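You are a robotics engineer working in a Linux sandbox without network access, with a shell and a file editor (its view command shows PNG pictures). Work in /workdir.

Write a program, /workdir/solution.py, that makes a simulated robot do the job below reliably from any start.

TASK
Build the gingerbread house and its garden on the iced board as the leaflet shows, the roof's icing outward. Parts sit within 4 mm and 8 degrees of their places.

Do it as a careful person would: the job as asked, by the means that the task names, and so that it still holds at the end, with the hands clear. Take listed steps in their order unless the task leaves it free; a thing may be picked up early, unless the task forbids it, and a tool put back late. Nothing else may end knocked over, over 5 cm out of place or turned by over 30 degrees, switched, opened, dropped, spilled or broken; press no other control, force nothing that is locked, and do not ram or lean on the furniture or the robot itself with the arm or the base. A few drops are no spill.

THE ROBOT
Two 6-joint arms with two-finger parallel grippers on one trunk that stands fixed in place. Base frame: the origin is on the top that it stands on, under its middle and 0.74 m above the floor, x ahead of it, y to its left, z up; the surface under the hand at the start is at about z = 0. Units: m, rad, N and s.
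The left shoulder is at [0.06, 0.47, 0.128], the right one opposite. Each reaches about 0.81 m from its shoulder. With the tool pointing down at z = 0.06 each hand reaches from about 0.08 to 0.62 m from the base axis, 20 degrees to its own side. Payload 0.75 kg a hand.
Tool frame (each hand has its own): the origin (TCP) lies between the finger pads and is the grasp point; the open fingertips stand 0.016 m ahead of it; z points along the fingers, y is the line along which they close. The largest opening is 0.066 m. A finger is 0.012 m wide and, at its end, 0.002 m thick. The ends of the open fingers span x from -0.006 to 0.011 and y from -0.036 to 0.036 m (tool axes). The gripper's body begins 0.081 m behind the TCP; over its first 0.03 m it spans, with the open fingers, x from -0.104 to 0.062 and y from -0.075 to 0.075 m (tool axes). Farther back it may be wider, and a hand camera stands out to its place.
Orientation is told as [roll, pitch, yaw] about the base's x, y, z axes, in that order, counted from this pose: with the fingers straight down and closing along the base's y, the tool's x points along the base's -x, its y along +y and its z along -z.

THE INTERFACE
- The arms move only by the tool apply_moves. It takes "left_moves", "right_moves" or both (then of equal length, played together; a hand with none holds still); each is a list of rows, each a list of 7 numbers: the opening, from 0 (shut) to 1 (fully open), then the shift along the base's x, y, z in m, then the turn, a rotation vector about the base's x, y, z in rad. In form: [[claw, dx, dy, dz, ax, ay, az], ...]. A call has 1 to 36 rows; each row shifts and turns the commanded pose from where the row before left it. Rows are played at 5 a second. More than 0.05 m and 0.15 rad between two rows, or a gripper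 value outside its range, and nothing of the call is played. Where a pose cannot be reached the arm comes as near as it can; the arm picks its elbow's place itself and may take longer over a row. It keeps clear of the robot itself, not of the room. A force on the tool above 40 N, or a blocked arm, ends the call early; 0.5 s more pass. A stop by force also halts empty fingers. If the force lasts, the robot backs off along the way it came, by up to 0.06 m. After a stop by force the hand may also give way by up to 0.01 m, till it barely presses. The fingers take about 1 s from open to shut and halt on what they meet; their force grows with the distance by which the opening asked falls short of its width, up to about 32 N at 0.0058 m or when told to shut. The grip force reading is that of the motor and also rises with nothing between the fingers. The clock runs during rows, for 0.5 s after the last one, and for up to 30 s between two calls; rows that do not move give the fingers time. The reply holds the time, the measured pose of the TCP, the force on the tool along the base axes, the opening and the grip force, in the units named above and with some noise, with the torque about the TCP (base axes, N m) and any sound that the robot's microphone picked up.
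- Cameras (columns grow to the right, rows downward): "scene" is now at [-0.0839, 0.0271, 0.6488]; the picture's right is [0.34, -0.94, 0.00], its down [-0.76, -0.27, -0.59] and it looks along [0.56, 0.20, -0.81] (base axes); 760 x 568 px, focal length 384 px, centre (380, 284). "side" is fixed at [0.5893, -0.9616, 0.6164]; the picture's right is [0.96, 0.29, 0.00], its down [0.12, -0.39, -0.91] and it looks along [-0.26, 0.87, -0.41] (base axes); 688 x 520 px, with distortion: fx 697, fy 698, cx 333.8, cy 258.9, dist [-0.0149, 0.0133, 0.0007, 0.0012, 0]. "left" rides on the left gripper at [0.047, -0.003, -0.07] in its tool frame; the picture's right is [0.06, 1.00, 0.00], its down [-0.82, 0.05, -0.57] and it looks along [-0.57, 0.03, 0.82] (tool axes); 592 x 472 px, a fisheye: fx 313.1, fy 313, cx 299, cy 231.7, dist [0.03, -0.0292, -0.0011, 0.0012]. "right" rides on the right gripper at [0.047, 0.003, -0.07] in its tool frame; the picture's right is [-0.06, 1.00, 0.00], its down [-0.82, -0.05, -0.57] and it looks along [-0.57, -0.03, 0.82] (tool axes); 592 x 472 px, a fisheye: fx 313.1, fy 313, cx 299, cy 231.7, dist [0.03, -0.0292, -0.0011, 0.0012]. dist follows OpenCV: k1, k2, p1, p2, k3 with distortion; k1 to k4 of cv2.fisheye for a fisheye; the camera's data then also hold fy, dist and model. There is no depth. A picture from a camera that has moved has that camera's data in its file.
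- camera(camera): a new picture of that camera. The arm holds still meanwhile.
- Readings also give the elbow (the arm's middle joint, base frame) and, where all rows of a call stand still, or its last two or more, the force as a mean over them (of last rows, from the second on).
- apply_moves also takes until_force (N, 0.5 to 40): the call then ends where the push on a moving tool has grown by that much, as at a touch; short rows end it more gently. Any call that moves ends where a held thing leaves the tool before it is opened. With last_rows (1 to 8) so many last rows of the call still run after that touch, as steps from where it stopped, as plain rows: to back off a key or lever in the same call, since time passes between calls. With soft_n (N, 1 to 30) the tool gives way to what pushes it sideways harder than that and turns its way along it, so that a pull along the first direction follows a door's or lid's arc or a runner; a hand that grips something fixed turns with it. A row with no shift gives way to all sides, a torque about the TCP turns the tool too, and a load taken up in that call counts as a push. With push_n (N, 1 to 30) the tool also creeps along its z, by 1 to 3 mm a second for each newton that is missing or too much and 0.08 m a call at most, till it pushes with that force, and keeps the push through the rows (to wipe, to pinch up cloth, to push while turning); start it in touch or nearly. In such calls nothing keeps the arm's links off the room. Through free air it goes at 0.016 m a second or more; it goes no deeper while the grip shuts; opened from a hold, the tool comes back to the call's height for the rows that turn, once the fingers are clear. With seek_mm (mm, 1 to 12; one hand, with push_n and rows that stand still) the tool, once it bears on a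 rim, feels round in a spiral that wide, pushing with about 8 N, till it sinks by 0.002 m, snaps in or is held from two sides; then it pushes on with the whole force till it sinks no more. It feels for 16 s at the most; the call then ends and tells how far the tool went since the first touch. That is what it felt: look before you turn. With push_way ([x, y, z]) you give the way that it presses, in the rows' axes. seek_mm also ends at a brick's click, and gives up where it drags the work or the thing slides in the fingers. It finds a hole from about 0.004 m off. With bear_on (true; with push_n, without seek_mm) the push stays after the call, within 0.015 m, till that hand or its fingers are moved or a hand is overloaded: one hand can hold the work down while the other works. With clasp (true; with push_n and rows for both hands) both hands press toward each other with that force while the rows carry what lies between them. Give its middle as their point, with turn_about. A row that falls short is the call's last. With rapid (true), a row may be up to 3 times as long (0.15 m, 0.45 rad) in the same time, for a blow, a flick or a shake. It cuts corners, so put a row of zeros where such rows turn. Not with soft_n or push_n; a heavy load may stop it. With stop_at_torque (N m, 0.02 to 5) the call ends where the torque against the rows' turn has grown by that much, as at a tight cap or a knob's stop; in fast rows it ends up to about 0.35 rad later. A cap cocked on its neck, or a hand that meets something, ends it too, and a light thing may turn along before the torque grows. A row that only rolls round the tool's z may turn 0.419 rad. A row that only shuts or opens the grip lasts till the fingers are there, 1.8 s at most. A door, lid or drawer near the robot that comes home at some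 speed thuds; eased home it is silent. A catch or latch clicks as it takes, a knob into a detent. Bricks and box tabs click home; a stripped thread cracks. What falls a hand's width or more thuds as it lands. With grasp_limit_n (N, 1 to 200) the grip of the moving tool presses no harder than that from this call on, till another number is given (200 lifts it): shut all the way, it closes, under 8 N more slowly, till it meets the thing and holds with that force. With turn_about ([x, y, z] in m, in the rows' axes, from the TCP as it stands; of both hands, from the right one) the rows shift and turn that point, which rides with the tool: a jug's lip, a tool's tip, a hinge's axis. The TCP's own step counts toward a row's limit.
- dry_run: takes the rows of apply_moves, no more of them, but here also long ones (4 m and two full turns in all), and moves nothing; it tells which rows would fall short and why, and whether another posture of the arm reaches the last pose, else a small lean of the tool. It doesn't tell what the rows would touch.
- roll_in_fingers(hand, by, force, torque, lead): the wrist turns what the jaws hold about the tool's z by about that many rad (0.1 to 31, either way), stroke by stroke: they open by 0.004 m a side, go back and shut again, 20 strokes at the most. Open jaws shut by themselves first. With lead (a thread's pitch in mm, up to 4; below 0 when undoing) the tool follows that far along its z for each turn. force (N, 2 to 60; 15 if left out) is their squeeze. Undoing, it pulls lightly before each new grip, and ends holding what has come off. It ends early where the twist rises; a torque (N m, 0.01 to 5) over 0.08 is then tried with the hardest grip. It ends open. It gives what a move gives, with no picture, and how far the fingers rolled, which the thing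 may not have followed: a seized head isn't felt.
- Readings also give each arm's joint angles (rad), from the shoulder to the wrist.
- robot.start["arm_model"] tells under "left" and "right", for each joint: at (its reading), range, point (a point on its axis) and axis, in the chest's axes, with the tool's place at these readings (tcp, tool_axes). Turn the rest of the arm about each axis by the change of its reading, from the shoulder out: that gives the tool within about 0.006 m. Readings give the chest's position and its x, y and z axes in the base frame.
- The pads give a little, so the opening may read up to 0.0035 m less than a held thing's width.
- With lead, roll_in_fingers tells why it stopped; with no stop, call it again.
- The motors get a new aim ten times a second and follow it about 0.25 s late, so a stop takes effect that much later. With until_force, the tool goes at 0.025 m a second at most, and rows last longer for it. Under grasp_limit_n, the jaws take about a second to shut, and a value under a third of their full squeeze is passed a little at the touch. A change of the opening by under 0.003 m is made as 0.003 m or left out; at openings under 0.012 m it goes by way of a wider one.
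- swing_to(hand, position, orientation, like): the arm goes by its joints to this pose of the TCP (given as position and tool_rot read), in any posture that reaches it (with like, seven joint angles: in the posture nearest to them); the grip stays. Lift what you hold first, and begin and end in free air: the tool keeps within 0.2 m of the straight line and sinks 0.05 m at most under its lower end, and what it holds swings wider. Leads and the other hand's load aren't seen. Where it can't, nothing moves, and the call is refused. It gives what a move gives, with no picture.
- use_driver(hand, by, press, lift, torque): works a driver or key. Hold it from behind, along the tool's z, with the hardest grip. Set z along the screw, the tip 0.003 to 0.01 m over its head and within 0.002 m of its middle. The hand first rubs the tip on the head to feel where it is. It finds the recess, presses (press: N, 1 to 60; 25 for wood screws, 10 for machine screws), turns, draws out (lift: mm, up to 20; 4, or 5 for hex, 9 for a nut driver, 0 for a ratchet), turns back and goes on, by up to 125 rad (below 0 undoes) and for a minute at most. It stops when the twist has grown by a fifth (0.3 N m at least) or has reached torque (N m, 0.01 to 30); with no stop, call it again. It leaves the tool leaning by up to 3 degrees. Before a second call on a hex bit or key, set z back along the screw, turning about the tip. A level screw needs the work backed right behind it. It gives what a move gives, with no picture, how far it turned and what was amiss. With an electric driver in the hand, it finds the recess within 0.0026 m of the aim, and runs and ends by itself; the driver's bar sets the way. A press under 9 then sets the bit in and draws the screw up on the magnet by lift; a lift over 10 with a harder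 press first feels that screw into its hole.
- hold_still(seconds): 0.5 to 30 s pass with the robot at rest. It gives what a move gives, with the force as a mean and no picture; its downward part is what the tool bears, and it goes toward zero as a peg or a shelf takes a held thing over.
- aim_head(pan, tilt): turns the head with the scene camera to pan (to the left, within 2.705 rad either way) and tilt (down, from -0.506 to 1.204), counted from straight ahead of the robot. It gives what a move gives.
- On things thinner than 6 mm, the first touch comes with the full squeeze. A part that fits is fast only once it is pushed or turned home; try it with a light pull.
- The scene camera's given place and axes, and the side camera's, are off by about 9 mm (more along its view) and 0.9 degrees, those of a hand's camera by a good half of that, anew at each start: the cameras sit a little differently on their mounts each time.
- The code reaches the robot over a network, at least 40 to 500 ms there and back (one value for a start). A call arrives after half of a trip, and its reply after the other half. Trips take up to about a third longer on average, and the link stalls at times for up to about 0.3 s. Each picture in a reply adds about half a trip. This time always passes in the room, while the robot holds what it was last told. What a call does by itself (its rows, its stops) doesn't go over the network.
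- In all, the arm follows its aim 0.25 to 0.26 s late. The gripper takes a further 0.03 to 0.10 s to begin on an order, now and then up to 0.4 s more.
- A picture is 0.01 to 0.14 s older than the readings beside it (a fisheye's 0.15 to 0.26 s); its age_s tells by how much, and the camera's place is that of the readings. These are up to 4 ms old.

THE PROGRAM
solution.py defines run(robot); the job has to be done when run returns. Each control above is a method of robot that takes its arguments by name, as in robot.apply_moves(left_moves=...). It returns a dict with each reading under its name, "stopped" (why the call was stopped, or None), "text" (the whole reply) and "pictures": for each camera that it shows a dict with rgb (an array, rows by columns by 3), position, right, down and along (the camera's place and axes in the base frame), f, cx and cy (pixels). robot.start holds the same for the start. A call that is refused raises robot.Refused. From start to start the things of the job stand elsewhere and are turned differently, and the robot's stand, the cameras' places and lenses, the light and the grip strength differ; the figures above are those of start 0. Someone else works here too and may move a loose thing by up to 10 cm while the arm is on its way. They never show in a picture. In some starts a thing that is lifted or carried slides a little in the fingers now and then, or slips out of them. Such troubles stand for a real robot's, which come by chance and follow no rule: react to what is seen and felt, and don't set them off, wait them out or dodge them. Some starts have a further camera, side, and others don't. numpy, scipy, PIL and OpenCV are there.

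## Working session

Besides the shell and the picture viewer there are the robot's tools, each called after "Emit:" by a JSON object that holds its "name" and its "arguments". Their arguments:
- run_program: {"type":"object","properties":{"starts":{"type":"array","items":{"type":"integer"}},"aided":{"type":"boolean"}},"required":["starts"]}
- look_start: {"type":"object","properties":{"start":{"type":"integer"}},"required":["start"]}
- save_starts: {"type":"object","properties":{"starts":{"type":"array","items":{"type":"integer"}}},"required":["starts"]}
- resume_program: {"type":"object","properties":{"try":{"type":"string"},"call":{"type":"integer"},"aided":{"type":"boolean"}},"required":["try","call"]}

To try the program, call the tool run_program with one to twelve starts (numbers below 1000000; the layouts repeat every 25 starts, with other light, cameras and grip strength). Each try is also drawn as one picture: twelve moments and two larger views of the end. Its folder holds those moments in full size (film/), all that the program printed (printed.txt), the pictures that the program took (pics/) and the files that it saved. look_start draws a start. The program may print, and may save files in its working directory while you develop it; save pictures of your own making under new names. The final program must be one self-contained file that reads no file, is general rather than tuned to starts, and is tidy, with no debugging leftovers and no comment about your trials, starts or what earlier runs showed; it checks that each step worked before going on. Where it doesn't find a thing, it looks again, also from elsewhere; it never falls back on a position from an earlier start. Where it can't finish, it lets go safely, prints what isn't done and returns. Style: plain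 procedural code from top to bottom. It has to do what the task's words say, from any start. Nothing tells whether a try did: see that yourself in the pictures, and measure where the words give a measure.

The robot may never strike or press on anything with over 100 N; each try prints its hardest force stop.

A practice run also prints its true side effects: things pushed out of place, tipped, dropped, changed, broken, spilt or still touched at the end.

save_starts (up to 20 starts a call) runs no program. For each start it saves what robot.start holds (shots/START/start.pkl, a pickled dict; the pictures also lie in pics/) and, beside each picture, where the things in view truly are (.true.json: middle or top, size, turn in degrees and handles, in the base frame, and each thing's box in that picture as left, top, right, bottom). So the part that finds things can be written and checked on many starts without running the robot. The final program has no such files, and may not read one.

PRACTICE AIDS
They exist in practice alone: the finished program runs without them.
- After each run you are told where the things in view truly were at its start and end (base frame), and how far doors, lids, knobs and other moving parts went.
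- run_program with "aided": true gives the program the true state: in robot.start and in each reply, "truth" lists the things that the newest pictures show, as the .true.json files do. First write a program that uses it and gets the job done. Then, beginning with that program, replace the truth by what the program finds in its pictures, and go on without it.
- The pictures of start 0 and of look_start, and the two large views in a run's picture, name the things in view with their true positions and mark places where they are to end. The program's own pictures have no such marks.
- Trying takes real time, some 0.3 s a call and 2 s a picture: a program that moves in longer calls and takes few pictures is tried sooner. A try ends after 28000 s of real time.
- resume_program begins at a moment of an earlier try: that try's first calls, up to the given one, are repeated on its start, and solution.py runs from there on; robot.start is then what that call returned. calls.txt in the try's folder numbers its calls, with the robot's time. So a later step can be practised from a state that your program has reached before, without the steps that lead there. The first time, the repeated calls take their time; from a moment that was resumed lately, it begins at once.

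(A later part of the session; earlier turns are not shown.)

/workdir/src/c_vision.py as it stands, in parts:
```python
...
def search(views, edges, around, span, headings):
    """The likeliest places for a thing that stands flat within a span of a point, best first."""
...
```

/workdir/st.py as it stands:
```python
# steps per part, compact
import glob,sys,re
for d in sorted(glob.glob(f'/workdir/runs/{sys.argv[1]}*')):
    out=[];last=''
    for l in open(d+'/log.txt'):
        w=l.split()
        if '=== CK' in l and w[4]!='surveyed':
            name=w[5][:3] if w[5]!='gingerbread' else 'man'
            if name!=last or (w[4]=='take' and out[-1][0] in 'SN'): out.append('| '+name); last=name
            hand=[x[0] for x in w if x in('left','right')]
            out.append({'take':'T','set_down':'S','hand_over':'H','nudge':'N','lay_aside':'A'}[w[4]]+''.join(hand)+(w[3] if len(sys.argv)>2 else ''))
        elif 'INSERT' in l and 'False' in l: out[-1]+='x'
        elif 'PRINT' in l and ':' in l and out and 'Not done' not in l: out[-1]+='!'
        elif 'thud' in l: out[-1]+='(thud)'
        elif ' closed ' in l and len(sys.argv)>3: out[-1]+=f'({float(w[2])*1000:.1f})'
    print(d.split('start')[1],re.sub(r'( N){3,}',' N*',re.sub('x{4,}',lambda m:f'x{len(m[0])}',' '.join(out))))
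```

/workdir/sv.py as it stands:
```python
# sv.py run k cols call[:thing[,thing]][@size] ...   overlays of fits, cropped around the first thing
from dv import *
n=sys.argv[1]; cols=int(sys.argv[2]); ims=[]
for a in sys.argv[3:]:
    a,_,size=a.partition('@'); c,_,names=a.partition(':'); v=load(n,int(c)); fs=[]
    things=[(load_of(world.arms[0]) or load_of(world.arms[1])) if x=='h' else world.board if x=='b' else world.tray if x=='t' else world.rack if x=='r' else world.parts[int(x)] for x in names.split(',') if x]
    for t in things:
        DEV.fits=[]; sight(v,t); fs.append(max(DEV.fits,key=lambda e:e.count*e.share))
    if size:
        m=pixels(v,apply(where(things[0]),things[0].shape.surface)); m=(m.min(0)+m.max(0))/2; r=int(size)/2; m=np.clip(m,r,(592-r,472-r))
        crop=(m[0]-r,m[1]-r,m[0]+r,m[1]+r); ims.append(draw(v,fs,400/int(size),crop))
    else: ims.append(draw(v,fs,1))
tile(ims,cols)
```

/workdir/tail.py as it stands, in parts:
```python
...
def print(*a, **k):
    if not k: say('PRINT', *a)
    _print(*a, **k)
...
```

```bash
cd /workdir && sed -i "s/'lay_aside':'A'}/'lay_aside':'A','find_again':'F'}/" st.py; python3 st.py 030_start8 c; sed -n 297,398p runs/030_start7714/log.txt | cut -c1-170; python3 sv.py 030_start7714 3 $(grep -o "sight [0-9]*[lr] window" runs/030_start7714/log.txt | awk '{print $2+0}' | awk '$1>151 && $1<190 {print $1":h,b"}' | head -9)
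```

```text
8021 | sid Tl41 Sl52 | sid Tl76 Sl87 | doo Tl112 Sl122 | win Tl148 Sl158 | roo Tl183 Sl193 | roo Tl213 Sl224 | can Tl249 Sl265 | low Tl286 Sl302 | low Tr349 Sr363 | poi Tl389 Sl400x F444 Tl460 Sl471 | poi Tl496 Sl507 | man Tl536 Sl550x | fen Tl594 Sl610 | yel Tl636 H648 Sr668 | red Tl693 H705 H729 Sl754 | low F814! F822! F829!
8122 | sid Tl46 Sl56 | sid Tl78 Sl88 | doo Tl110 Sl120 | win Tl148 Sl158 | roo Tl181 Sl191 | roo Tl212 Sl222 | can Tl241 Sl256 | low Tl276 Sl288 | low Tl313 Sl325 | poi Tl350 Sl365 | poi Tl389 Sl400 | man Tl423 Sl434 | fen Tl459 Sl470 | yel Tr493 H505 Sl524 | red Tr543 H553 Sl573 F595 Tr609 H624 Sl646x
[141] === CK 141 take window gable left grip [  0.9   0.  110.2 180.    0.    0. ] cost 0.2 t 513
[142] travel left [417.5 442.  203.4] err [-0.7 -1.   0.   0.3  0.3 -0.3] cpu 0.1
[143]   sight 143l rack ok 283/0.75s1 [ 0.5 -0.7  0.4 -0.1 -0.   0. ] 
[143]   sight 143l window gable ok 141/0.84s0 [-0.2 -0.1  0.1 -0.   0.  -0. ] eye2,8,25
[145] travel left [452.2 425.6 157.8] err [ 0.1 -0.6  0.7  0.5  0.1  0.1] cpu 0.0
[146]   sight 146l rack ok 278/0.83s0 [-0.  -0.  -0.2  0.  -0.  -0. ] 
[146]   sight 146l window gable ok 111/0.82s1 [ 0.2 -0.  -0.  -0.1  0.   0. ] eye4,0,21
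[147]    glide l err [-0.8 -0.7  1.4  0.1  0.1  0.3] F [3.3, 1.1, 4.2]
[148]    glide l err [-0.3  0.9 -0.6 -0.1 -0.2  0.1] F [2.5, 0.4, 3.7]
[149]   sight 149l rack ok 184/0.83s0 [ 0.   0.1  0.   0.  -0.   0. ] 
[149]   sight 149l window gable ok 90/0.78s1 [ 0.1 -0.  -0.  -0.   0.1 -0. ] eye4,0,18
[150]    closed 0.0049 23.3
[151] === CK 151 set_down window gable left q [-0.7  0.3  1.5  0.   1.4 -2.3] t 531
[154] travel left [384.5 178.8 224.7] err [ 0.9 -0.5  1.1 -0.4  0.4  0.2] cpu 0.2
[155]   sight 155r board ok 216/1.00s1 [ 0.1  0.2 -0.1  0.  -0.  -0. ] 
[155]   sight 155r window gable ok 142/0.97s0 [ 0.1  0.3  0.8  0.1 -0.   0.1] eye25,-17,13
[156] travel right [432.  -35.4 208.3] err [ 2.1  2.  -0.7 -0.3  0.2 -0.5] cpu 0.0
[157]   sight 157r board ok 396/0.94s1 [-0.3  1.   0.1  0.1  0.1 -0.1] 
[157]   sight 157r window gable ok 83/0.97s1 [ 0.3  0.1  0.3 -0.  -0.1  0.1] eye28,8,9
[158]    glide l err [-2.5 -0.9 -1.2 -0.2  0.3  0.4] F [12.7, -11.1, 4.0]
[159]    glide l err [ 0.3  1.  -0.   0.4  0.1 -0.4] F [-3.7, 2.9, -1.9]
[160]   sight 160l board ok 156/0.97s1 [ 0.3  0.5  0.   0.1 -0.  -0. ] 
[160]   sight 160l window gable ok 88/0.81s6 [-0.8  0.4 -0.1  0.2  0.1  0.1] eye4,0,18
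[161]    glide l err [-0.6  0.8  0.7  0.1  0.1  0.1] F [1.9, -1.5, 4.1]
[162]   sight 162r board ok 398/0.95s0 [-0.1  0.1  0.   0.   0.  -0. ] 
[162]   sight 162r window gable ok 71/1.00s2 [ 0.1 -0.3  0.2 -0.1  0.   0. ] eye28,8,10
[163]    glide l err [-0.8  0.4 -0.1  0.   0.1  0.1] F [10.4, -9.6, 3.9]
[164]    glide l err [0.4 0.2 0.9 0.1 0.  0.1] F [0.2, 0.3, -5.7]
[165]    glide l err [ 1.3 -1.1  0.2 -0.1 -0.2  0.1] F [8.3, -7.4, 0.7]
[166]    glide l* err [-3.1  1.1  0.1  0.1  0.5  0. ] F [11.2, -9.0, 4.2]
[167]    glide l* err [-3.5 -0.1  0.4 -0.2  0.5  0. ] F [1.4, -1.6, 4.2]
[168]    glide l* err [20.1  2.4 24.8  2.3 -3.1 -0.8] F [6.8, -10.6, 30.3]
[169]   sight 169r board ok 406/0.96s0 [ 0.1 -0.1 -0.1 -0.  -0.  -0. ] 
[169]   sight 169r window gable NO 16/1.00s-1 15/0.94s-1 15/0.94s-1 16/1.00s-1 eye27,9,14
[169] INSERT window gable False [20.1  2.4 24.8  2.3 -3.1 -0.8]
[170]    glide l err [-10.2   5.6  -0.3  -0.    1.    1.1] F [-0.8, -0.6, -7.6]
[172] travel right [306.1  96.5 203.8] err [-0.3 -2.1 -1.2  0.4 -0.3  1.1] cpu 0.1
[173]   sight 173r board ok 238/0.88s3 [ 0.8 -1.8 -1.  -0.1 -0.1  0.1] 
[173]   sight 173r window gable ok 208/0.93s15 [-19.2   0.1   3.    0.   10.8  -0.1] eye7,-13,17
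[174] travel right [468.4 -26.6 206.8] err [ 3.5  2.4 -3.1 -0.8  0.8 -0.5] cpu 0.1
[175]   sight 175r board ok 294/0.99s0 [-0.6  0.4  0.4  0.   0.1 -0.1] 
[175]   sight 175r window gable ok 92/0.88s4 [ 0.2  0.3  1.2 -0.1  0.1  0.1] eye25,13,13
[176]    glide l err [ 0.1  2.7 -0.3  0.6 -0.1  0. ] F [11.1, -9.2, 3.8]
[177]    glide l err [-1.5 -1.3  0.8 -0.2  0.1 -0.1] F [-9.1, 6.2, -6.6]
[178]   sight 178l board ok 161/0.86s0 [-0.2  0.1  0.2  0.   0.   0. ] 
[178]   sight 178l window gable ok 91/0.75s4 [ 0.6 -0.6 -0.2 -0.2 -0.1 -0.1] eye2,0,18
[179]    glide l err [ 2.4  1.7  4.6  0.2 -0.6  0. ] F [4.7, -3.4, 13.1]
[180]   sight 180r board ok 292/0.98s1 [-0.  -0.  -0.1  0.   0.  -0. ] 
[180]   sight 180r window gable ok 89/0.86s7 [ 0.  -0.4 -0.  -0.2  0.2  0.1] eye26,13,10
[181]    glide l err [ 0.3  0.5  4.8  0.6 -0.6  0.1] F [8.4, -5.2, 10.0]
[182]    glide l err [ 1.3  1.4  4.6  0.5 -0.3 -0. ] F [-8.1, 5.9, 3.0]
[183]    glide l err [ 2.4  1.4  4.1  0.3 -0.6 -0.1] F [2.8, -1.5, 17.7]
[184]    glide l* err [ 6.1  3.9 11.4  1.3 -1.4  0.1] F [6.8, -4.6, 31.7]
[185]    glide l* err [10.1  5.6 22.2  2.4 -2.4  0.3] F [-0.6, -0.8, 36.1]
[186]    glide l* err [19.3  3.5 26.6  2.7 -3.5 -0.1] F [-2.7, -2.1, 36.1]
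[187]   sight 187r board ok 287/0.98s1 [-0.   0.1 -0.2  0.  -0.  -0. ] 
[187]   sight 187r window gable NO 11/0.26s-1 10/0.24s-1 10/0.24s-1 11/0.27s-1 eye25,14,14
[187] INSERT window gable False [19.3  3.5 26.7  2.7 -3.5 -0.1]
[188]    glide l err [-11.2   2.7 -14.   -1.1   1.7   1.5] F [-0.5, 0.3, -6.5]
[189] travel right [291.9 113.2 187.3] err [ 1.8 -4.7 -1.2  0.7 -0.2  0.5] cpu 0.1
[190]   sight 190r board ok 161/0.96s2 [ 0.9 -1.4 -0.8 -0.2 -0.1  0.1] 
[190]   sight 190r window gable NO 14/0.06s-1 10/0.05s-1 15/0.07s-1 10/0.05s-1 eye3,-16,15
[191] travel right [289.9  54.8 265.2] err [-0.3  2.4  0.9 -0.3 -0.2 -0.3] cpu 0.0
[192]   sight 192r board ok 272/0.82s1 [-0.3  0.4  0.5  0.1  0.1 -0. ] 
[192]   sight 192r window gable NO 17/0.13s-1 17/0.13s-1 16/0.12s-1 25/0.19s-1 eye17,-10,23
[193] travel right [268.   15.1 232.4] err [-1.7 -0.  -0.   0.  -0.5  0. ] cpu 0.0
[194]   sight 194r board ok 250/0.98s2 [ 0.4  0.5 -0.1  0.1  0.  -0. ] 
[194]   sight 194r window gable NO 17/0.12s-1 18/0.13s-1 18/0.13s-1 16/0.12s-1 eye23,-13,16
[195] travel right [366.6  62.6 184.2] err [-0.3 -1.1 -0.9  0.3  0.1 -0.1] cpu 0.0
[196]   sight 196r board ok 216/0.80s1 217/0.80s1 217/0.80s1 217/0.80s1 [ 0.7 -1.3 -0.4 -0.1 -0.1  0.1] 
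[196]   sight 196r window gable NO 20/0.15s-1 17/0.13s-1 17/0.13s-1 23/0.18s-1 eye14,-7,15
[197] travel right [286.8 -32.6 245. ] err [-0.   1.9  0.5 -0.3  0.1 -0.3] cpu 0.0
[198]   sight 198r board ok 181/1.00s2 [ 1.1 -0.4 -1.3 -0.1 -0.1  0.1] 
[198]   sight 198r window gable NO 20/0.12s-1 18/0.11s-1 20/0.12s-1 24/0.14s-1 eye24,-18,16
[200]   sight 200r board ok 173/1.00s1 [-0.1  0.  -0.  -0.   0.   0. ] 
[200]   sight 200r window gable NO 9/0.05s-1 11/0.07s-1 11/0.07s-1 11/0.07s-1 eye24,-18,6
[201] travel right [361.9  56.6 282.6] err [ 0.  -0.1 -0.2  0.1 -0.3  0.2] cpu 0.0
[202]   sight 202r board ok 260/0.94s2 [ 0.4 -1.4 -0.5 -0.1 -0.   0.2] 
[202]   sight 202r window gable NO 13/0.08s-1 15/0.09s-1 14/0.09s-1 11/0.07s-1 eye15,-7,14
[203] travel right [338.8  56.6 355. ] err [-1.6 -0.3  0.1  0.3 -0.1  0.1] cpu 0.0
[204]   sight 204r board ok 309/0.88s1 [ 1.  -1.  -0.7 -0.1 -0.1  0.1] 
[204]   sight 204r window gable NO 15/0.08s-1 15/0.08s-1 15/0.08s-1 22/0.11s-1 eye13,-11,21
[205] travel right [315.9  84.9 301.4] err [ 2.5 -2.4 -1.2  0.2  0.4  0.2] cpu 0.0
[206]   sight 206r board ok 221/0.96s4 [-1.4 -1.8  0.5 -0.1  0.2  0.3] 
[206]   sight 206r window gable NO 18/0.08s-1 14/0.06s-1 17/0.08s-1 15/0.07s-1 eye8,-14,16
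[207] travel right [223.6  12.3 384.9] err [-0.3 -1.2  1.9  0.   0.1 -0. ] cpu 0.0
[208]   sight 208r board ok 263/0.68s1 263/0.68s1 263/0.68s1 263/0.68s1 [ 1.5 -0.4 -1.1 -0.1 -0.2 -0. ] 
[208]   sight 208r window gable NO 10/0.04s-1 10/0.04s-1 18/0.08s-1 22/0.10s-1 eye16,-25,22
[209] travel left [383.6 178.3 224.9] err [ 1.4  0.5  0.9 -0.2  0.1  0.4] cpu 0.0
[210] travel right [259.9  69.2 321.9] err [-1.   1.1 -1.5 -0.2 -0.3  0.1] cpu 0.0
[211]   sight 211r board ok 295/0.82s1 295/0.82s1 295/0.82s1 295/0.82s1 [ 0.7 -0.8 -0.5 -0.1 -0.1  0. ] 
[211]   sight 211r window gable NO 17/0.08s-1 19/0.09s-1 19/0.09s-1 20/0.09s-1 eye7,-19,27
[212] travel right [343.1  60.1 259. ] err [-1.   0.6  0.1  0.2 -0.3  0. ] cpu 0.0
[213]   sight 213r board ok 136/0.66s1 136/0.66s1 136/0.66s1 136/0.66s1 [ 0.5 -0.6 -0.3 -0.1 -0.1  0.1] 
[213]   sight 213r window gable NO 19/0.11s-1 19/0.11s-1 20/0.12s-1 21/0.13s-1 eye13,-11,21
[215] travel right [293.1 107.9 213.2] err [-1.7 -1.5 -0.   0.4 -0.1 -0.1] cpu 0.1
[216]   sight 216r board ok 211/0.93s1 [ 0.6 -0.6 -0.6 -0.  -0.1  0. ] 
[216]   sight 216r window gable NO 16/0.07s-1 16/0.07s-1 13/0.06s-1 14/0.06s-1 eye4,-15,17
[217] travel right [295.7  60.5 238.6] err [ 0.4  0.3  1.  -0.3  0.   0.1] cpu 0.0
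[218]   sight 218r board ok 172/0.98s1 [ 0.2  0.9  0.2  0.1  0.  -0.1] 
[218]   sight 218r window gable NO 14/0.10s-1 13/0.09s-1 10/0.07s-1 17/0.13s-1 eye17,-9,20
[218] PRINT window gable: it can't be seen over its place
[0]   sight 155r window gable ok 142/0.97s0 [ 0.3  0.4  0.8  0.1 -0.1  0. ] eye25,-17,13
[0]   sight 155r board ok 216/1.00s1 [ 0.1  0.2 -0.1  0.  -0.  -0. ] 
[0]   sight 157r window gable ok 83/0.97s1 [-0.4  0.7  0.6  0.   0.1 -0. ] eye28,8,9
[0]   sight 157r board ok 416/0.95s1 [ 0.5  0.7 -0.3  0.1 -0.  -0.1] 
[0]   sight 160l window gable ok 85/0.78s5 [-1.1  0.6 -0.4  0.3  0.1  0.1] eye4,0,18
[0]   sight 160l board ok 154/0.96s3 [ 1.3 -0.2  0.5 -0.  -0.2 -0. ] 
[0]   sight 162r window gable ok 71/1.00s1 [ 0.1 -0.2  0.2 -0.1  0.   0. ] eye28,8,10
[0]   sight 162r board ok 397/0.95s1 [-0.1  0.1 -0.   0.   0.  -0. ] 
[0]   sight 169r window gable NO 15/1.00s-1 16/1.00s-1 16/1.00s-1 16/1.00s-1 eye27,9,14
[0]   sight 169r board ok 406/0.96s0 [ 0.1 -0.1 -0.1 -0.  -0.  -0. ] 
[0]   sight 173r window gable ok 208/0.94s14 [-19.2  -0.9   1.4  -0.1  10.7  -0. ] eye7,-13,17
[0]   sight 173r board ok 238/0.88s3 [ 1.1 -1.2 -1.1 -0.1 -0.2  0.1] 
[0]   sight 175r window gable ok 91/0.87s1 [-0.9  0.3  1.4 -0.1  0.2  0. ] eye25,13,13
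[0]   sight 175r board ok 317/0.98s3 [ 0.9  0.6 -0.7  0.1 -0.1 -0. ] 
[0]   sight 178l window gable ok 91/0.75s3 [ 0.7 -0.6 -0.1 -0.2 -0.1 -0.1] eye2,0,18
[0]   sight 178l board ok 160/0.85s2 [-0.8  0.7 -0.1  0.1  0.1  0. ] 
[0]   sight 180r window gable ok 89/0.86s7 [ 0.  -0.4 -0.1 -0.2  0.2  0.1] eye26,13,10
[0]   sight 180r board ok 292/0.98s1 [-0.1  0.1 -0.1  0.   0.  -0. ] 
```

View /workdir/v/a.png

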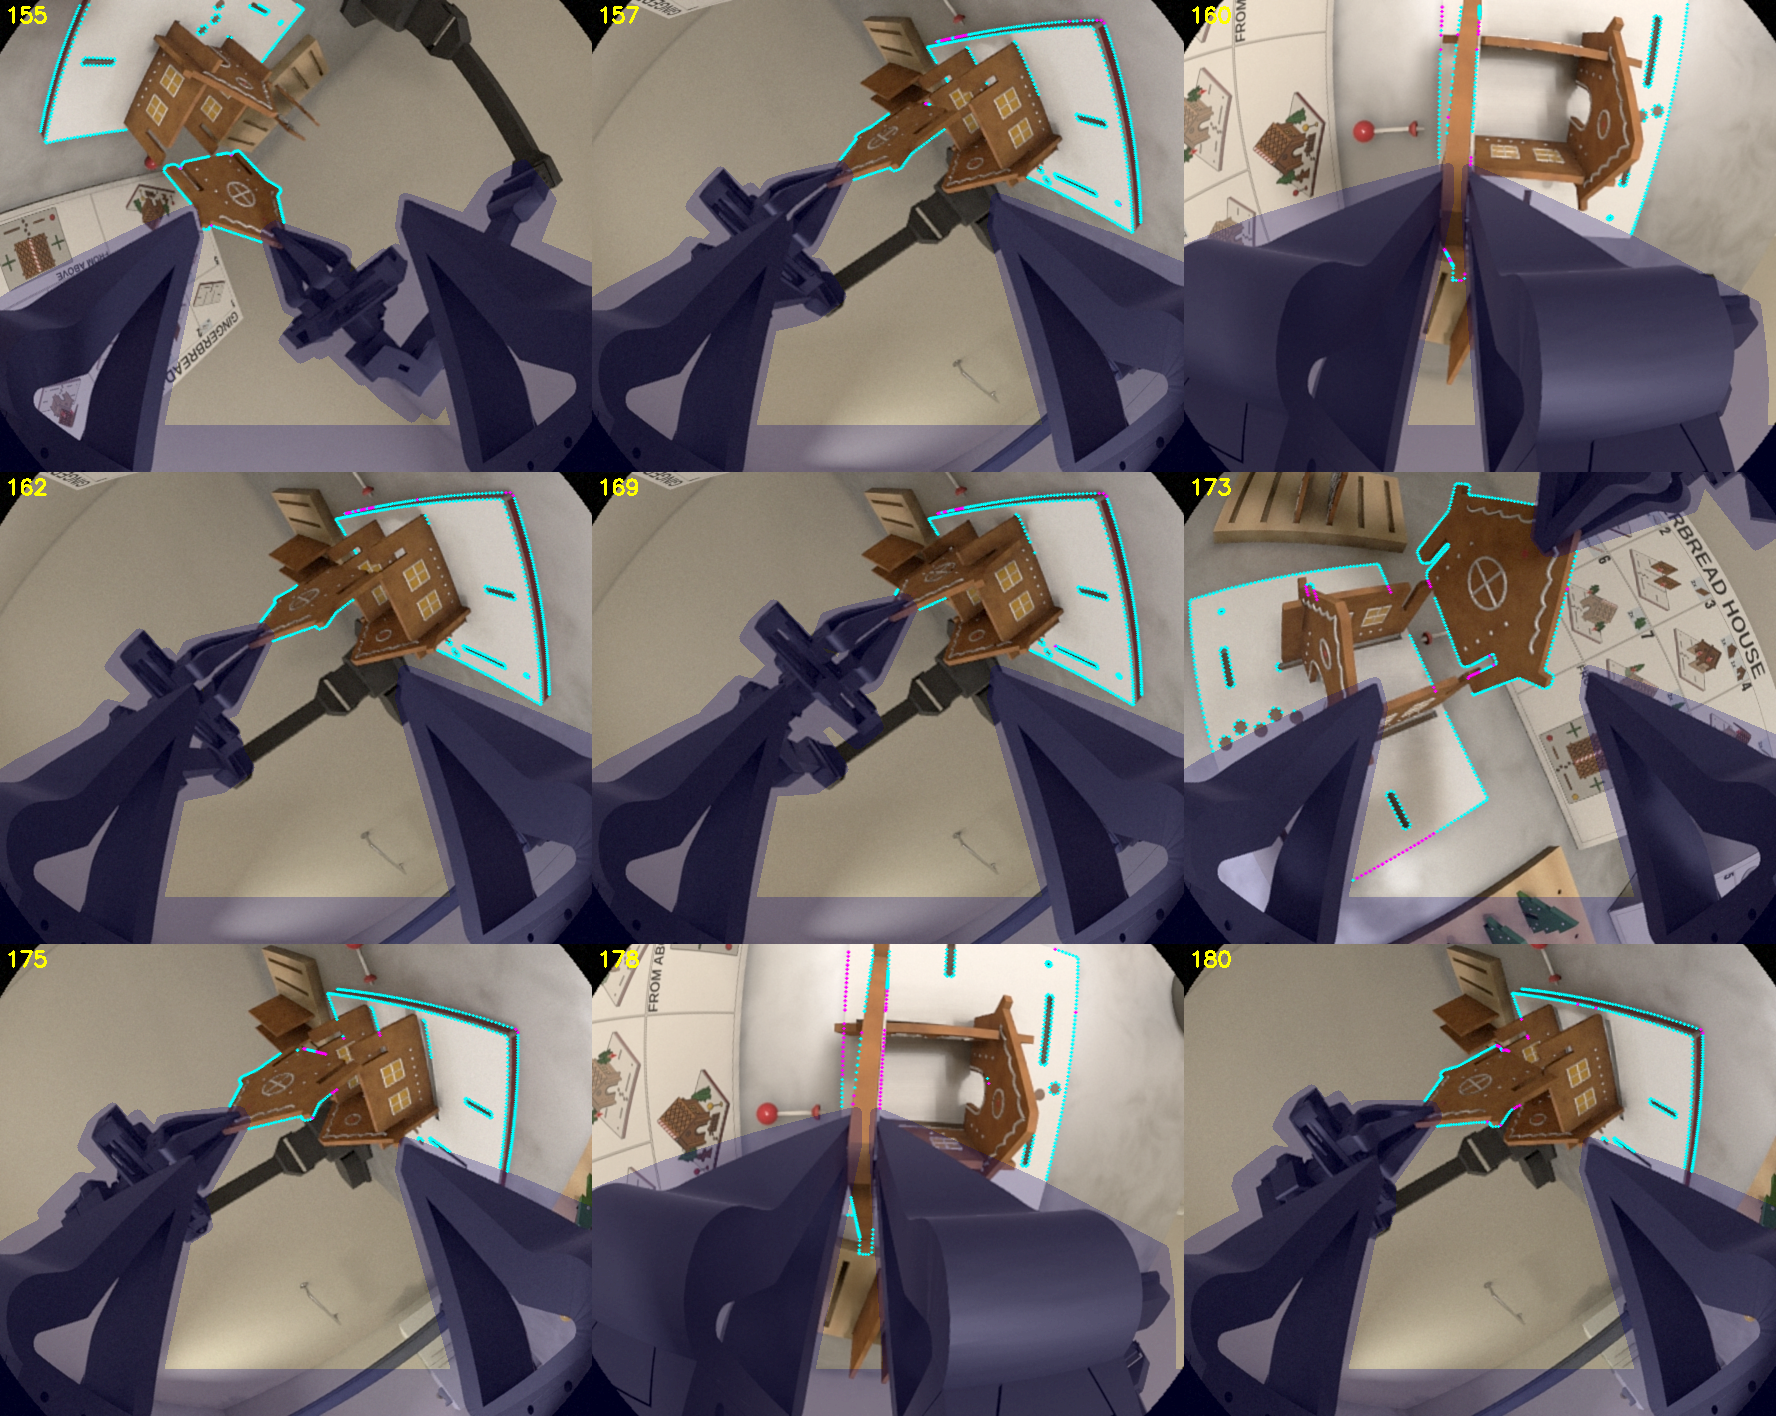

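```bash
cd /workdir && sed -n 60,214p src/b_shapes.py
```

```text
def prism(half_outline, thickness, cue, step=2.5):
    """A plate from the right half of its outline, listed anticlockwise, in mm."""
    outline, y = mirrored(half_outline), thickness / 2
    corners = np.c_[outline[:, 0], 0 * outline[:, 0], outline[:, 1]]
    runs = unit(np.roll(corners, -1, 0) - corners)
    rims, across = np.cross(runs, (0, -1, 0)), np.array([0, 1.0, 0])
    edges, surface = [], []
    for k, (a, b) in enumerate(zip(corners, np.roll(corners, -1, 0))):
        for side in (across, -across):
            edges.append(edge_rows(spaced(a, b, step) + side * y, side, rims[k], cue))
        if runs[k] @ rims[k - 1] < 0:
            edges.append(edge_rows(spaced(a - across * (y - 1), a + across * (y - 1), step * 0.6),
                                   rims[k - 1], rims[k], cue))
        for depth in np.linspace(-y, y, 2 + int(thickness / step / 1.4)):
            surface.append(np.vstack([a, spaced(a, b, 1.4 * step)]) + across * depth)
    low, high = outline.min(0), outline.max(0)
    surface += [[(x, -y, z), (x, y, z)] for x in np.arange(low[0], high[0], 1.4 * step)
                for z in np.arange(low[1], high[1], 1.4 * step)
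                if cv2.pointPolygonTest(np.float32(outline), (x, z), True) > 1]
    return Record(outline=outline * MM, half=y * MM, cue=cue, round=False, height=high[1] * MM,
                  edges=np.vstack(edges), surface=np.vstack(surface) * MM)


def lathe(pieces):
    """A round thing about z from pieces, each a list of (radius, z) in mm with the cue of its outline, if any."""
    angles = np.arange(24) * np.pi / 12
    radial = np.c_[np.cos(angles), np.sin(angles), 0 * angles]
    midway = unit(radial + np.roll(radial, 1, 0))
    edges, surface = [], []
    for profile, cue in pieces:
        profile = np.array(profile, float)
        runs = unit(np.diff(profile, axis=0))
        facets = [midway * slope[1] - UP * slope[0] for slope in runs]
        for k, facet in enumerate(facets):
            for radius, z in spaced(profile[k], profile[k + 1], 2.5):
                surface.append(radial[::3] * radius + UP * z)
                if cue:
                    edges.append(edge_rows(radial * radius + UP * z, facet, np.roll(facet, -1, 0), cue))
            if k and cue:
                edges.append(edge_rows(midway * profile[k, 0] + UP * profile[k, 1], facets[k - 1], facet, cue))
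    outline = mirrored([corner for profile, _ in pieces for corner in profile]) * MM
    return Record(outline=outline, half=outline[:, 0].max(), cue=cue, round=True,
                  height=outline[:, 1].max(), edges=np.vstack(edges), surface=np.vstack(surface) * MM)


def slab(width, length, height, cue):
    return prism([(width / 2, 0), (width / 2, height)], length, cue, step=4)


HOLES = {"yellow": 122, "red": -115.4}


def iced_board():
    """A red base under white icing, with the slots, the holes and the stones of the path."""
    shape = slab(280, 210, 16, "red")
    shape.edges = np.vstack([shape.edges[shape.edges[:, 2] == 0], oblong_mark(0, 0, 280, 210, "white")]
                            + [oblong_mark(x, 32, 7.4, 126.4) for x in (-43, 43)]
                            + [oblong_mark(x, 20, 34.4, 7.4) for x in (-107, 107)]
                            + [oblong_mark(-58, -75, 38.4, 7.4), oblong_mark(58, -75, 67.4, 7.4)]
                            + [round_mark(x, -72, 2.7) for x in HOLES.values()]
                            + [round_mark(4 * (-1) ** k, -28 - 16 * k, 6) for k in range(5)])
    return shape


def notch(x, mouth, root):
    """A slot for a crossing plate, met from the left at the bottom or from the right at the top."""
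    s = np.sign(root - mouth)
    side = [(-6.7, mouth), (-3.7, mouth + 3 * s), (-3.7, root)]
    return [(x + s * dx, z) for dx, z in side + [(-dx, z) for dx, z in side[::-1]]]


def gable(door):
    side_and_hook = [(60, 0), (60, 50.5), (71, 66.6), (65.9, 71.7), (61, 66.8), (4.8, 123)]
    return prism(door + notch(43, 0, 37) + side_and_hook, 6, "brown")


def lollipop(colour):
    collar = [(2, 8), (7.4, 8), (7.4, 11), (4, 14), (2, 14)]
    return lathe([([(0, 0), (2, 0), (2, 8)], None), (collar, colour), ([(2, 14), (2, 46)], None),
                  (arc(0, 57, 11, -80, 90, 13), colour)])


WALL = prism([(62, 0), (62, 80)] + notch(43, 80, 43), 6, "brown")
DOOR_GABLE = gable(arc(0, 36.5, 14.5, 75, 0, 6) + [(14.5, 0)])
WINDOW_GABLE = gable([])
ROOF = prism([(62, 0), (62, 84)], 6, "brown")
LOWER_TREE = prism([(16, 0), (16, 16), (28, 16), (16, 36), (22.5, 36), (11.5, 58)] + notch(0, 58, 32.5)[:3], 6, "green")
POINTED_TREE = prism(notch(0, 0, 27)[3:] + [(16, 0), (16, 8), (28, 8), (16, 28), (22.5, 28), (10.5, 50), (15.2, 50),
                                            (0, 76)], 6, "green")
MAN = prism([(18, 0), (18, 8.5), (9.8, 27.5), (9.8, 36)] + arc(19.5, 41.2, 5.1, -90, 90, 7) + [(6, 46.6), (6, 50.5)]
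            + arc(0, 59, 10.4, -40, 70, 7) + [(0, 69.5)], 6, "brown")
FENCE = prism([(32.5, 0), (32.5, 35), (26, 43), (19.5, 35), (13, 43), (6.5, 35), (0, 43)], 6, "brown")
STICK = lathe([([(0, 0), (6, 0), (6, 120), (0, 120)], "striped")])
LOLLIPOPS = {"yellow": lollipop("yellow"), "red": lollipop("red")}

BOARD = iced_board()
RACK = slab(156, 240, 19.5, "wood")
TRAY = slab(165, 240, 20, "wood")


def leaflet():
    sheet, lean = prism([(210, 0), (210, 297)], 1, "white", step=6), turn("x", -30 * DEG)
    return Record(outline=None, cue="white", edges=moved_edges(lean, sheet.edges), surface=apply(lean, sheet.surface))


LEAFLET = leaflet()


def box(x, y, z):
    return np.array(list(product(x, y, z))) * MM


def box_surface(x, y, z, step):
    ticks = [np.linspace(low, high, 2 + int((high - low) / step)) for low, high in (x, y, z)]
    return np.array([p for p in product(*ticks) if p[0] in x or p[1] in y or p[2] in z]) * MM


def tube(a, b, radius):
    angles = np.arange(20) * np.pi / 10
    axes = from_axes((0.3, 0.9, 0.1), np.subtract(b, a), (0, 0, 0))
    ring = apply(axes, np.c_[np.cos(angles), np.sin(angles), 0 * angles])
    return (spaced(a, b, 0.012)[:, None] + radius * ring).reshape(-1, 3)


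# The hand in the tool's frame, in mm: a finger's corners, its sharp edges, its cross-sections (z, x from, x to,
# y from, y to), and the boxes of the rail, the camera, the housing on the far side and the wrist.
FINGER = np.array([(-1.6, 0, 15.1), (9, 0, 15.1), (8.6, 2.4, 15), (-1.6, 2.4, 15), (-25, 6.5, -50), (-21, 26.5, -42),
                   (19.8, 26.5, -42), (21, 5.7, -42), (28, 7, -54), (28, 30, -54), (-25, 30, -54), (-25, 8, -68),
                   (20, 30, -68)]) * MM
FINGER_LINES = [((-2.3, 0.15, 12), (-24.3, 6.3, -48), (-1, 0, 0)), ((1, 0, 15.1), (7, 0, 15.1), (0, -0.5, 1)),
                ((9, 3.4, 11.8), (17.6, 21.7, -30.8), (1, 1, 0.3))]
FINGER_SECTIONS = np.array([(-70, -27, 28, 8, 30), (-55, -27, 28, 7, 30), (-42, -22, 20, 5.7, 26.5),
                            (15.1, -1.6, 9, 0, 2.4)])
HAND_BOXES = [((-22, 22), (-75, 75), (-110, -81)), ((22, 62), (-13, 13), (-100, -68)),
              ((-104, -60), (-30, 30), (-135, -95)), ((-60, -28), (-15, 15), (-150, -115)),
              ((-28, 28), (-30, 30), (-165, -110))]
PINCH_X = 3.7 * MM


def finger(points, gap, side):
    """Points of a finger, moved to their places at this gap."""
    return (points + (0, gap / 2, 0)) * (1, side, 1)


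@cache
def hand_surface(gap_mm):
    """Points on the hand, each with the room that it needs around it."""
    points = []
    for z in (15.1, 12, 9, 5, 1, -4, -10, -16, -23, -32, -42, -55, -68):
        x0, x1, y0, y1 = (np.interp(z, FINGER_SECTIONS[:, 0], column) for column in FINGER_SECTIONS.T[1:])
        points.append(box(np.linspace(x0, x1, 3 + (z < 0)), np.linspace(y0, y1, 2 + (z < -20)), [z]))
    points = np.vstack([finger(np.vstack(points), gap_mm * MM, side) for side in (1, -1)]
                       + [box_surface(*sides, 16) for sides in HAND_BOXES])
    return points, np.interp(points[:, 2], (-0.08, -0.01), (0.007, 0))
```

```bash
cd /workdir && awk '/=== CK 400 /,/=== CK 471 /' runs/030_start8021/log.txt | cut -c1-170 | head -70; echo; awk '/=== CK 128 /,/=== CK 175 /' runs/030_start7205/log.txt | cut -c1-170 | grep -v "board ok"
```

```text
[400] === CK 400 set_down pointed tree half left q [-0.4  0.1  2.  -0.1  1.4 -0.4] t 1115
[403] travel left [311.6 324.6 153.9] err [-0.8 -0.8  1.3  0.  -0.1 -0.1] cpu 0.3
[404] travel right [179.2  88.7 228.1] err [ 2.  -5.2 -0.1  0.1  0.1  0.1] cpu 0.0
[405]   sight 405r board ok 225/0.99s1 [ 0.7  0.1 -0.6  0.1 -0.1  0. ] 
[405]   sight 405r pointed tree half ok 72/0.96s2 [ 0.7 -0.1 -0.1  0.  -0.6 -0.1] eye-18,-30,15
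[406] travel right [361.9 102.6 245.9] err [-0.9 -6.4 -1.8  0.3 -0.6 -1.1] cpu 0.1
[407]   sight 407r board ok 151/0.68s1 151/0.68s1 151/0.68s1 151/0.68s1 [ 0.3  0.4 -0.1  0.1 -0.   0.1] 
[407]   sight 407r pointed tree half ok 84/0.80s2 84/0.80s2 84/0.80s2 84/0.80s2 [-0.6 -0.8  0.9 -0.1  0.1  0. ] eye11,-28,21
[408]    glide l err [-0.4 -1.1  0.5  0.1  0.2 -0.2] F [1.0, -1.2, 5.7]
[409]    glide l err [ 0.2 -0.7 -0.1 -0.2 -0.1  0. ] F [9.5, -4.3, 1.6]
[410]   sight 410l board ok 125/0.98s0 [-0.4 -0.  -0.3  0.   0.1 -0. ] 
[410]   sight 410l pointed tree half ok 43/0.96s6 [ 0.5  0.1  0.2  0.2  0.2 -0.2] eye-1,0,14
[411]    glide l err [ 0.6  0.5  0.9  0.1  0.2 -0.2] F [1.7, -0.5, 4.3]
[412]   sight 412r board ok 149/0.68s1 149/0.68s1 149/0.68s1 149/0.68s1 [ 0.1  0.1 -0.  -0.  -0.  -0. ] 
[412]   sight 412r pointed tree half ok 61/0.87s2 [-0.3 -0.1  0.1 -0.   0.1 -0. ] eye11,-28,22
[413]    glide l err [-0.4  0.2 -1.1 -0.   0.1  0.3] F [10.6, -4.5, 0.3]
[414]    glide l err [-2.1  0.7 -0.6  0.2  0.3  0. ] F [2.3, -0.1, -3.7]
[415]    glide l err [-1.   0.9 -0.4 -0.1  0.2 -0.1] F [-6.6, 2.5, -1.7]
[416]    glide l* err [ 3.1 -1.4  2.  -0.3 -0.7  0.4] F [0.5, -0.6, 2.6]
[417]    glide l* err [ 4.8 -3.   8.9 -0.5 -1.2  0.4] F [2.4, 0.2, 20.5]
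[418]    glide l* err [ 8.9 -1.8 12.3 -0.9 -2.   0.6] F [6.5, -1.5, 29.5]
[419]   sight 419r board ok 148/0.69s1 148/0.69s1 148/0.69s1 148/0.69s1 [ 0.1  0.1 -0.  -0.  -0.  -0. ] 
[419]   sight 419r pointed tree half NO 0/0.00s-1 0/0.00s-1 0/0.00s-1 0/0.00s-1 eye11,-28,26
[420]    glide l* err [15.4 -2.2 20.1 -1.5 -3.3  0.7] F [4.1, 1.6, 36.7]
[420] INSERT pointed tree half False [15.4 -2.2  7.2 -1.5 -3.3  0.7]
[421]    glide l err [-2.5 -4.2  0.   0.3  0.1 -0.8] F [0.1, -0.4, -7.1]
[422] travel right [303.4 171.2 204.6] err [ 2.  -1.3 -0.7  0.2  0.1  0.4] cpu 0.0
[423]   sight 423r board ok 205/0.94s1 [ 0.5 -0.6 -0.1  0.  -0.1  0.1] 
[423]   sight 423r pointed tree half ok 20/0.19s-1 94/0.91s64 94/0.91s64 93/0.90s64 [-21.3  -0.    8.6   0.1  21.7   0.3] eye-3,-20,19
[424] travel right [243.7 193.2 216.4] err [ 1.4 -0.5  1.4 -0.2  0.1  0.5] cpu 0.0
[425]   sight 425r board ok 199/0.95s1 [ 0.1 -0.6 -0.1 -0.  -0.   0. ] 
[425]   sight 425r pointed tree half ok 82/0.89s3 [ 0.2  0.5 -0.6  0.3 -0.4 -0. ] eye-16,-16,14
[426]    glide l err [ 0.6 -0.8  0.2 -0.3 -0.1 -0.1] F [8.4, -4.2, 1.4]
[427]   sight 427l board ok 57/0.98s3 [-0.7 -0.5 -0.7 -0.1  0.1  0. ] 
[427]   sight 427l pointed tree half ok 21/0.64s4 [ 0.6 -0.3 -0.1 -0.2  0.1  0. ] eye-4,0,13
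[428]    glide l err [ 0.5 -0.3  1.9 -0.1 -0.2 -0. ] F [0.7, -1.2, 4.7]
[429]   sight 429r board ok 195/0.95s0 [ 0.   0.1  0.   0.   0.  -0. ] 
[429]   sight 429r pointed tree half ok 66/0.82s1 [-0.6 -0.  -0.1 -0.   0.2  0.1] eye-12,-16,21
[430]    glide l err [ 0.1 -0.5  0.1 -0.2  0.   0.1] F [0.4, -0.7, 4.3]
[431]    glide l* err [-1.   0.2  0.1  0.2  0.   0.1] F [1.6, -0.3, 4.3]
[432]    glide l* err [ 0.1 -0.1  0.2  0.2 -0.1 -0.2] F [1.1, -0.9, 4.3]
[433]    glide l* err [ 2.7 -0.9  4.8 -0.  -0.6 -0.2] F [2.1, 0.0, 18.0]
[434]   sight 434r board ok 191/0.94s1 [-0.1 -0.2 -0.  -0.   0.  -0. ] 
[434]   sight 434r pointed tree half ok 27/0.77s3 27/0.77s3 27/0.77s3 27/0.77s3 [-2.2 -0.1  0.4 -0.   1.8  0.1] eye-12,-16,26
[435]    glide l* err [ 9.3 -1.7  8.5 -0.4 -1.6 -0.4] F [7.3, -0.9, 21.5]
[435] INSERT pointed tree half True [ 9.3 -1.7  3.1 -0.4 -1.6 -0.4]
[436]    glide l err [ 1.4 -0.3  1.8 -0.1 -0.5 -0. ] F [8.1, -3.6, 2.2]
[437]    glide l err [ 0.7  0.3  1.5  0.  -0.1  0.1] F [-1.9, 1.3, 7.2]
[438]   sight 438r board ok 190/0.95s0 [-0.1  0.   0.   0.   0.  -0. ] 
[438]   sight 438r pointed tree half NO 9/0.21s-1 23/0.62s86 23/0.62s86 25/0.69s95 eye-12,-16,26
[439]    glide l err [ 1.5 -0.2  1.3  0.  -0.3  0.1] F [1.2, 1.4, 13.8]
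[440]    glide l err [ 1.7 -0.6  1.3 -0.1 -0.3 -0. ] F [-1.4, 1.7, 13.8]
[442]    glide l err [ 4.6  0.2  7.9 -0.6  1.5  0.3] F [0.5, 0.5, -6.9]
[443]   sight 443l board ok 69/0.96s1 [-0.2 -0.1  0.   0.1  0.  -0. ] 
[443]   sight 443l pointed tree half NO 22/0.52s-1 eye-5,0,15
[444]   sight 444r board ok 189/0.94s1 [ 0.2 -0.  -0.1  0.  -0.  -0. ] 
[444]   sight 444r pointed tree half NO 8/0.17s-1 17/0.35s-1 18/0.38s-1 27/0.63s56 eye-12,-16,27
[444] RESULT pointed tree half LOST [0. 0. 0.] 0.0 true 
[444] === CK 444 find_again pointed tree half on board t 1257
[445] travel left [305.7 374.9  90.9] err [-1.6 -0.4 -0.7  0.2  0.3  0.3] cpu 0.2
[446]   sight 446l board ok 170/0.71s4 170/0.71s4 170/0.71s4 170/0.71s4 [-0.8 -1.6 -0.7 -0.4  0.2 -0. ] 
[446]   sight 446l pointed tree half NO 7/0.07s-1 7/0.07s-1 7/0.07s-1 23/0.26s-1 eye1,6,15
[447] travel left [293.2 348.7 139.2] err [-1.9 -0.  -2.3 -0.7 -0.7 -0.5] cpu 0.1
[448]   sight 448l board ok 213/0.73s2 213/0.73s2 213/0.73s2 213/0.73s2 [-0.5  1.1  0.4  0.2  0.  -0. ] 
[448]   sight 448l pointed tree half NO 8/0.11s-1 10/0.14s-1 10/0.14s-1 33/0.46s-1 eye-5,6,17
[449] travel left [368.8 412.  101.1] err [-1.1  5.2  1.1  0.3  0.7 -0.2] cpu 0.1
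[450]   sight 450l board ok 272/0.83s5 [-1.4 -0.2 -2.5 -0.   0.3  0.1] 
[450]   sight 450l pointed tree half NO 11/0.11s-1 14/0.15s-1 13/0.13s-1 15/0.16s-1 eye6,14,14
[451] travel left [290.8 427.7 121.3] err [-0.9 -2.5  0.  -0.1 -0.1  0.2] cpu 0.1
[452]   sight 452l board ok 183/0.68s4 182/0.68s4 182/0.68s4 182/0.68s4 [-1.6 -1.2 -2.1 -0.2  0.3 -0. ] 

[128] === CK 128 set_down door gable left q [-0.9  0.1  1.7  0.   1.3  0.5] t 455
[130] travel left [288.6 154.4 226.8] err [ 0.4 -0.3 -0.2 -0.4  0.1  0.3] cpu 0.1
[131] travel right [222.4  56.  231.4] err [ 4.2 -1.2  1.4  0.1  0.4  0.5] cpu 0.0
[132]   sight 132r door gable ok 129/0.81s1 129/0.81s1 129/0.81s1 129/0.81s1 [-1.1  0.3  1.4  0.1  0.3  0.1] eye-14,13,14
[134] travel right [399.3 -15.9 235. ] err [-0.4 -1.4 -3.   0.9  0.3 -0.2] cpu 0.1
[135]   sight 135r door gable ok 174/0.92s3 [ 0.1  0.4 -0.7  0.1 -0.2  0.1] eye-26,-11,12
[136]    glide l err [ 0.5 -0.2  1.2  0.1 -0.   0.2] F [7.4, -11.0, 3.8]
[137]    glide l err [ 0.7 -0.1  1.2  0.1 -0.   0.3] F [6.8, -9.5, 2.5]
[138]   sight 138l door gable ok 96/0.88s4 [-0.1  0.2 -0.3  0.1  0.1 -0.1] eye4,0,18
[139]    glide l err [-1.7 -0.8  3.2 -0.1  0.5  0.3] F [5.4, -7.4, 3.8]
[140]   sight 140r board NO 128/0.66s21 127/0.66s21 127/0.66s21 128/0.66s22 
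[140]   sight 140r door gable ok 140/0.89s12 [ 0.1 -1.  -0.9 -0.   0.  -0.1] eye-26,-11,14
[141]    glide l err [ 0.7  0.3 -2.7 -0.  -0.1 -0.2] F [0.4, 0.5, 2.8]
[142]    glide l err [ 1.7  0.9 -1.2  0.1 -0.5  0. ] F [-6.5, 8.6, -6.0]
[143]    glide l err [ 0.8  1.2 -0.8  0.3 -0.3  0. ] F [0.4, -0.5, -5.0]
[144]    glide l* err [-1.9 -2.5  2.2 -0.4  0.4  0.1] F [6.2, -9.1, 3.0]
[145]    glide l* err [-2.5 -0.6  0.7 -0.1  0.3  0.1] F [0.7, -1.7, 3.8]
[146] REPLY stopped in row 10 (left hand): the force on the tool passed its limit at 40 N (the readings are from after the stop); the commanded pose is now the measured o
[147] PRINT door gable: the left arm was stopped: stopped in row 10 (left hand): the force on the tool passed its limit at 40 N (the readings are from after the stop); th
[148] === CK 148 set_down door gable left q [-0.9  0.1  1.7  0.   1.3  0.5] t 511
[149] travel left [287.7 152.3 226.8] err [-2.3 -1.3 -1.   0.1  0.  -0. ] cpu 0.0
[151] travel right [233.8  24.7 246.1] err [ 1.5  2.4 -1.4  0.1  0.1  0.4] cpu 0.1
[152]   sight 152r door gable ok 99/0.83s9 [ 8.6 -0.1  4.5  0.1 -4.  -0.1] eye-18,12,16
[155] travel right [368.1   0.5 245. ] err [-3.9 -1.1  0.2 -0.2 -0.2 -0.1] cpu 0.1
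[156]   sight 156r door gable ok 167/0.95s3 [-0.4  0.4 -0.4  0.2  0.1  0. ] eye-20,-9,21
[157]    glide l err [-0.1 -0.8  2.4 -0.1  0.  -0. ] F [6.7, -9.4, 3.8]
[158]    glide l err [ 0.2 -0.2 -0.6 -0.1  0.1  0. ] F [7.5, -9.8, 4.0]
[159]   sight 159l door gable ok 78/0.88s2 [-0.1  0.1  0.1  0.  -0.1 -0. ] eye4,0,17
[160]    glide l err [-0.2 -0.   2.  -0.1  0.2  0. ] F [5.7, -9.0, 3.4]
[161]   sight 161r door gable ok 122/0.93s3 [-0.2  0.1 -0.2  0.1 -0.1  0.1] eye-21,-8,20
[162]    glide l err [ 0.6 -0.5 -3.7  0.2 -0.3  0.1] F [-3.7, 1.8, -1.2]
[163]    glide l err [ 0.4  0.6  1.6  0.  -0.2 -0. ] F [0.3, -0.6, -6.6]
[164]    glide l err [-0.   0.   0.4 -0.2  0.1  0. ] F [6.2, -10.5, 3.6]
[165]    glide l* err [ 0.2 -1.1  1.  -0.3  0.3  0. ] F [0.3, -1.7, 4.4]
[166]    glide l* err [ 0.4 -0.2  1.4  0.   0.3 -0.1] F [0.5, -0.9, 4.5]
[167]    glide l* err [ 0.3 -1.   2.4 -0.   0.2 -0.1] F [0.6, -1.6, 5.0]
[168]   sight 168r door gable ok 51/0.88s0 [-0.8  0.1  0.1 -0.   0.   0. ] eye-21,-8,28
[169]    glide l* err [-0.5 -1.5  2.4 -0.2  0.1  0. ] F [-0.2, -1.2, 7.4]
[169] INSERT door gable True [-0.5 -1.5 -0.5 -0.2  0.1  0. ]
[170]    glide l err [-0.5  0.   0.7 -0.1  0.3  0.1] F [2.3, -2.8, -6.4]
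[171]   sight 171r door gable ok 46/0.84s2 [ 0.2  0.3 -0.   0.1 -0.3  0. ] eye-21,-8,28
[173]    glide l err [ 1.   0.3  0.2  0.  -0.   0.2] F [0.2, -1.4, -6.0]
[174]   sight 174l door gable ok 98/0.92s1 [-0.5  0.8  0.5  0.1  0.3  0.1] eye4,0,21
[175]   sight 175r door gable ok 92/0.98s2 [-0.1 -0.1 -0.7  0.1 -0.1  0.1] eye-21,-8,28
[175] RESULT door gable  [ 0.4 -0.6 -0.3] 0.4 true 
[175] === CK 175 take window gable left grip [  0.9   0.  110.2   0.  180.    0. ] cost 0.2 t 584
```

```bash
cd /workdir && cat > cr.py <<'E'
import glob,re,sys,numpy as np
rows=[]
for d in sorted(sum([glob.glob(f'runs/{r}_*') for r in sys.argv[1:]],[])):
    cur=None;seq=[]
    for l in open(d+'/log.txt'):
        if '=== CK' in l: cur=('gable' in l and 'g') or ('pointed' in l and 't') if 'set_down' in l else None; seq=[]
        m=re.search(r'glide [lr]\* err \[(.*?)\] F \[(.*?)\]',l)
        if cur and m: seq.append(np.r_[np.array(m[1].replace('-',' -').split(),float)[:3],float(m[2].split(',')[2])])
        if cur and 'INSERT' in l: rows.append((d[5:],cur,'True' in l,seq)); seq=[]
for kind in 'gt':
    r=[x for x in rows if x[1]==kind]; ok=[x for x in r if x[2]]
    print(kind,len(r),'failed',len(r)-len(ok))
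    for k in range(3):
        a=np.array([x[3][k] for x in ok]); print(' step',k,'rms',np.sqrt((a[:,:3]**2).mean(0)).round(1),'max',abs(a).max(0),'z95',np.quantile(a[:,2],.95).round(1))
    for x in r:
        if not x[2] or max(s[2] for s in x[3][:3])>3.5: print('  ',x[0],x[2],*[s for s in x[3]])
E
python3 cr.py 023 029 030
```

```text
g 74 failed 3
 step 0 rms [0.9 0.9 1.2] max [2.4 2.1 3.8 5.9] z95 2.0
 step 1 rms [0.9 0.8 1.2] max [1.8 2.6 4.3 5.1] z95 2.1
 step 2 rms [1.  0.7 1.2] max [ 5.   2.1  4.5 13.5] z95 1.8
   023_start1205 True [1.5 1.1 3.8 4.1] [1.7 2.5 4.3 4.9] [1.3 2.1 4.5 4.1] [1.4 1.2 5.7 2.4]
   023_start1614 True [-1.9 -1.   2.   2.9] [-1.5 -0.6  2.3  3.6] [-5.  -0.2  4.3  4.1] [-2.5 -2.8  7.8  8.7]
   030_start7714 False [-3.1  1.1  0.1  4.2] [-3.5 -0.1  0.4  4.2] [20.1  2.4 24.8 30.3]
   030_start7714 False [ 6.1  3.9 11.4 31.7] [10.1  5.6 22.2 36.1] [19.3  3.5 26.6 36.1]
   030_start7919 False [2.  2.  3.2 3.5] [2.  3.3 2.8 4. ] [11.5  8.5 30.1 34.8]
t 77 failed 4
 step 0 rms [0.9 1.  1.1] max [2.7 3.1 2.9 5.9] z95 2.1
 step 1 rms [0.8 1.  1.6] max [1.9 3.3 5.9 5.4] z95 3.2
 step 2 rms [1.  0.9 1.6] max [ 2.7  2.2  6.3 18. ] z95 3.1
   023_start649 False [0.  2.8 1.3 4.2] [-2.6  6.5  7.7 11.1] [-7.8 12.8 21.4 21.9]
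   029_start5100 True [ 0.  -0.8  2.   2.8] [-1.2 -2.1  5.3  2.7] [-2.2 -1.1  1.5  2.8]
   029_start5352 True [-0.7 -0.1 -1.   4.2] [-1.  -1.1 -1.6  3.8] [-0.3  0.4  4.  10.3] [ 0.6  1.2  5.3 11.6]
   029_start5859 True [-0.9 -1.6  2.8  3. ] [-0.4 -2.   3.8  4.1] [-0.1 -2.2  3.6  4. ] [ 0.7 -3.3  2.2  6.2]
   029_start6495 True [-0.6  1.2  2.9  1.4] [-1.4  0.   5.9  3.6] [-1.2 -0.2  6.3  4. ] [-2.4  0.8  5.8  5.7]
   030_start7407 False [2.6 1.1 5.2 4.1] [ 4.8  0.7 10.9  6.6] [10.8  0.6 25.8 11.6]
   030_start7407 False [-0.5 -0.5 -3.8 -0.5] [ 3.  -0.5 10.   3.2] [3.1 0.  9.2 1.2] [ 6.7  0.9 21.6 11.9]
   030_start8021 False [ 3.1 -1.4  2.   2.6] [ 4.8 -3.   8.9 20.5] [ 8.9 -1.8 12.3 29.5] [15.4 -2.2 20.1 36.7]
   030_start8021 True [-1.   0.2  0.1  4.3] [ 0.1 -0.1  0.2  4.3] [ 2.7 -0.9  4.8 18. ] [ 9.3 -1.7  8.5 21.5]
```

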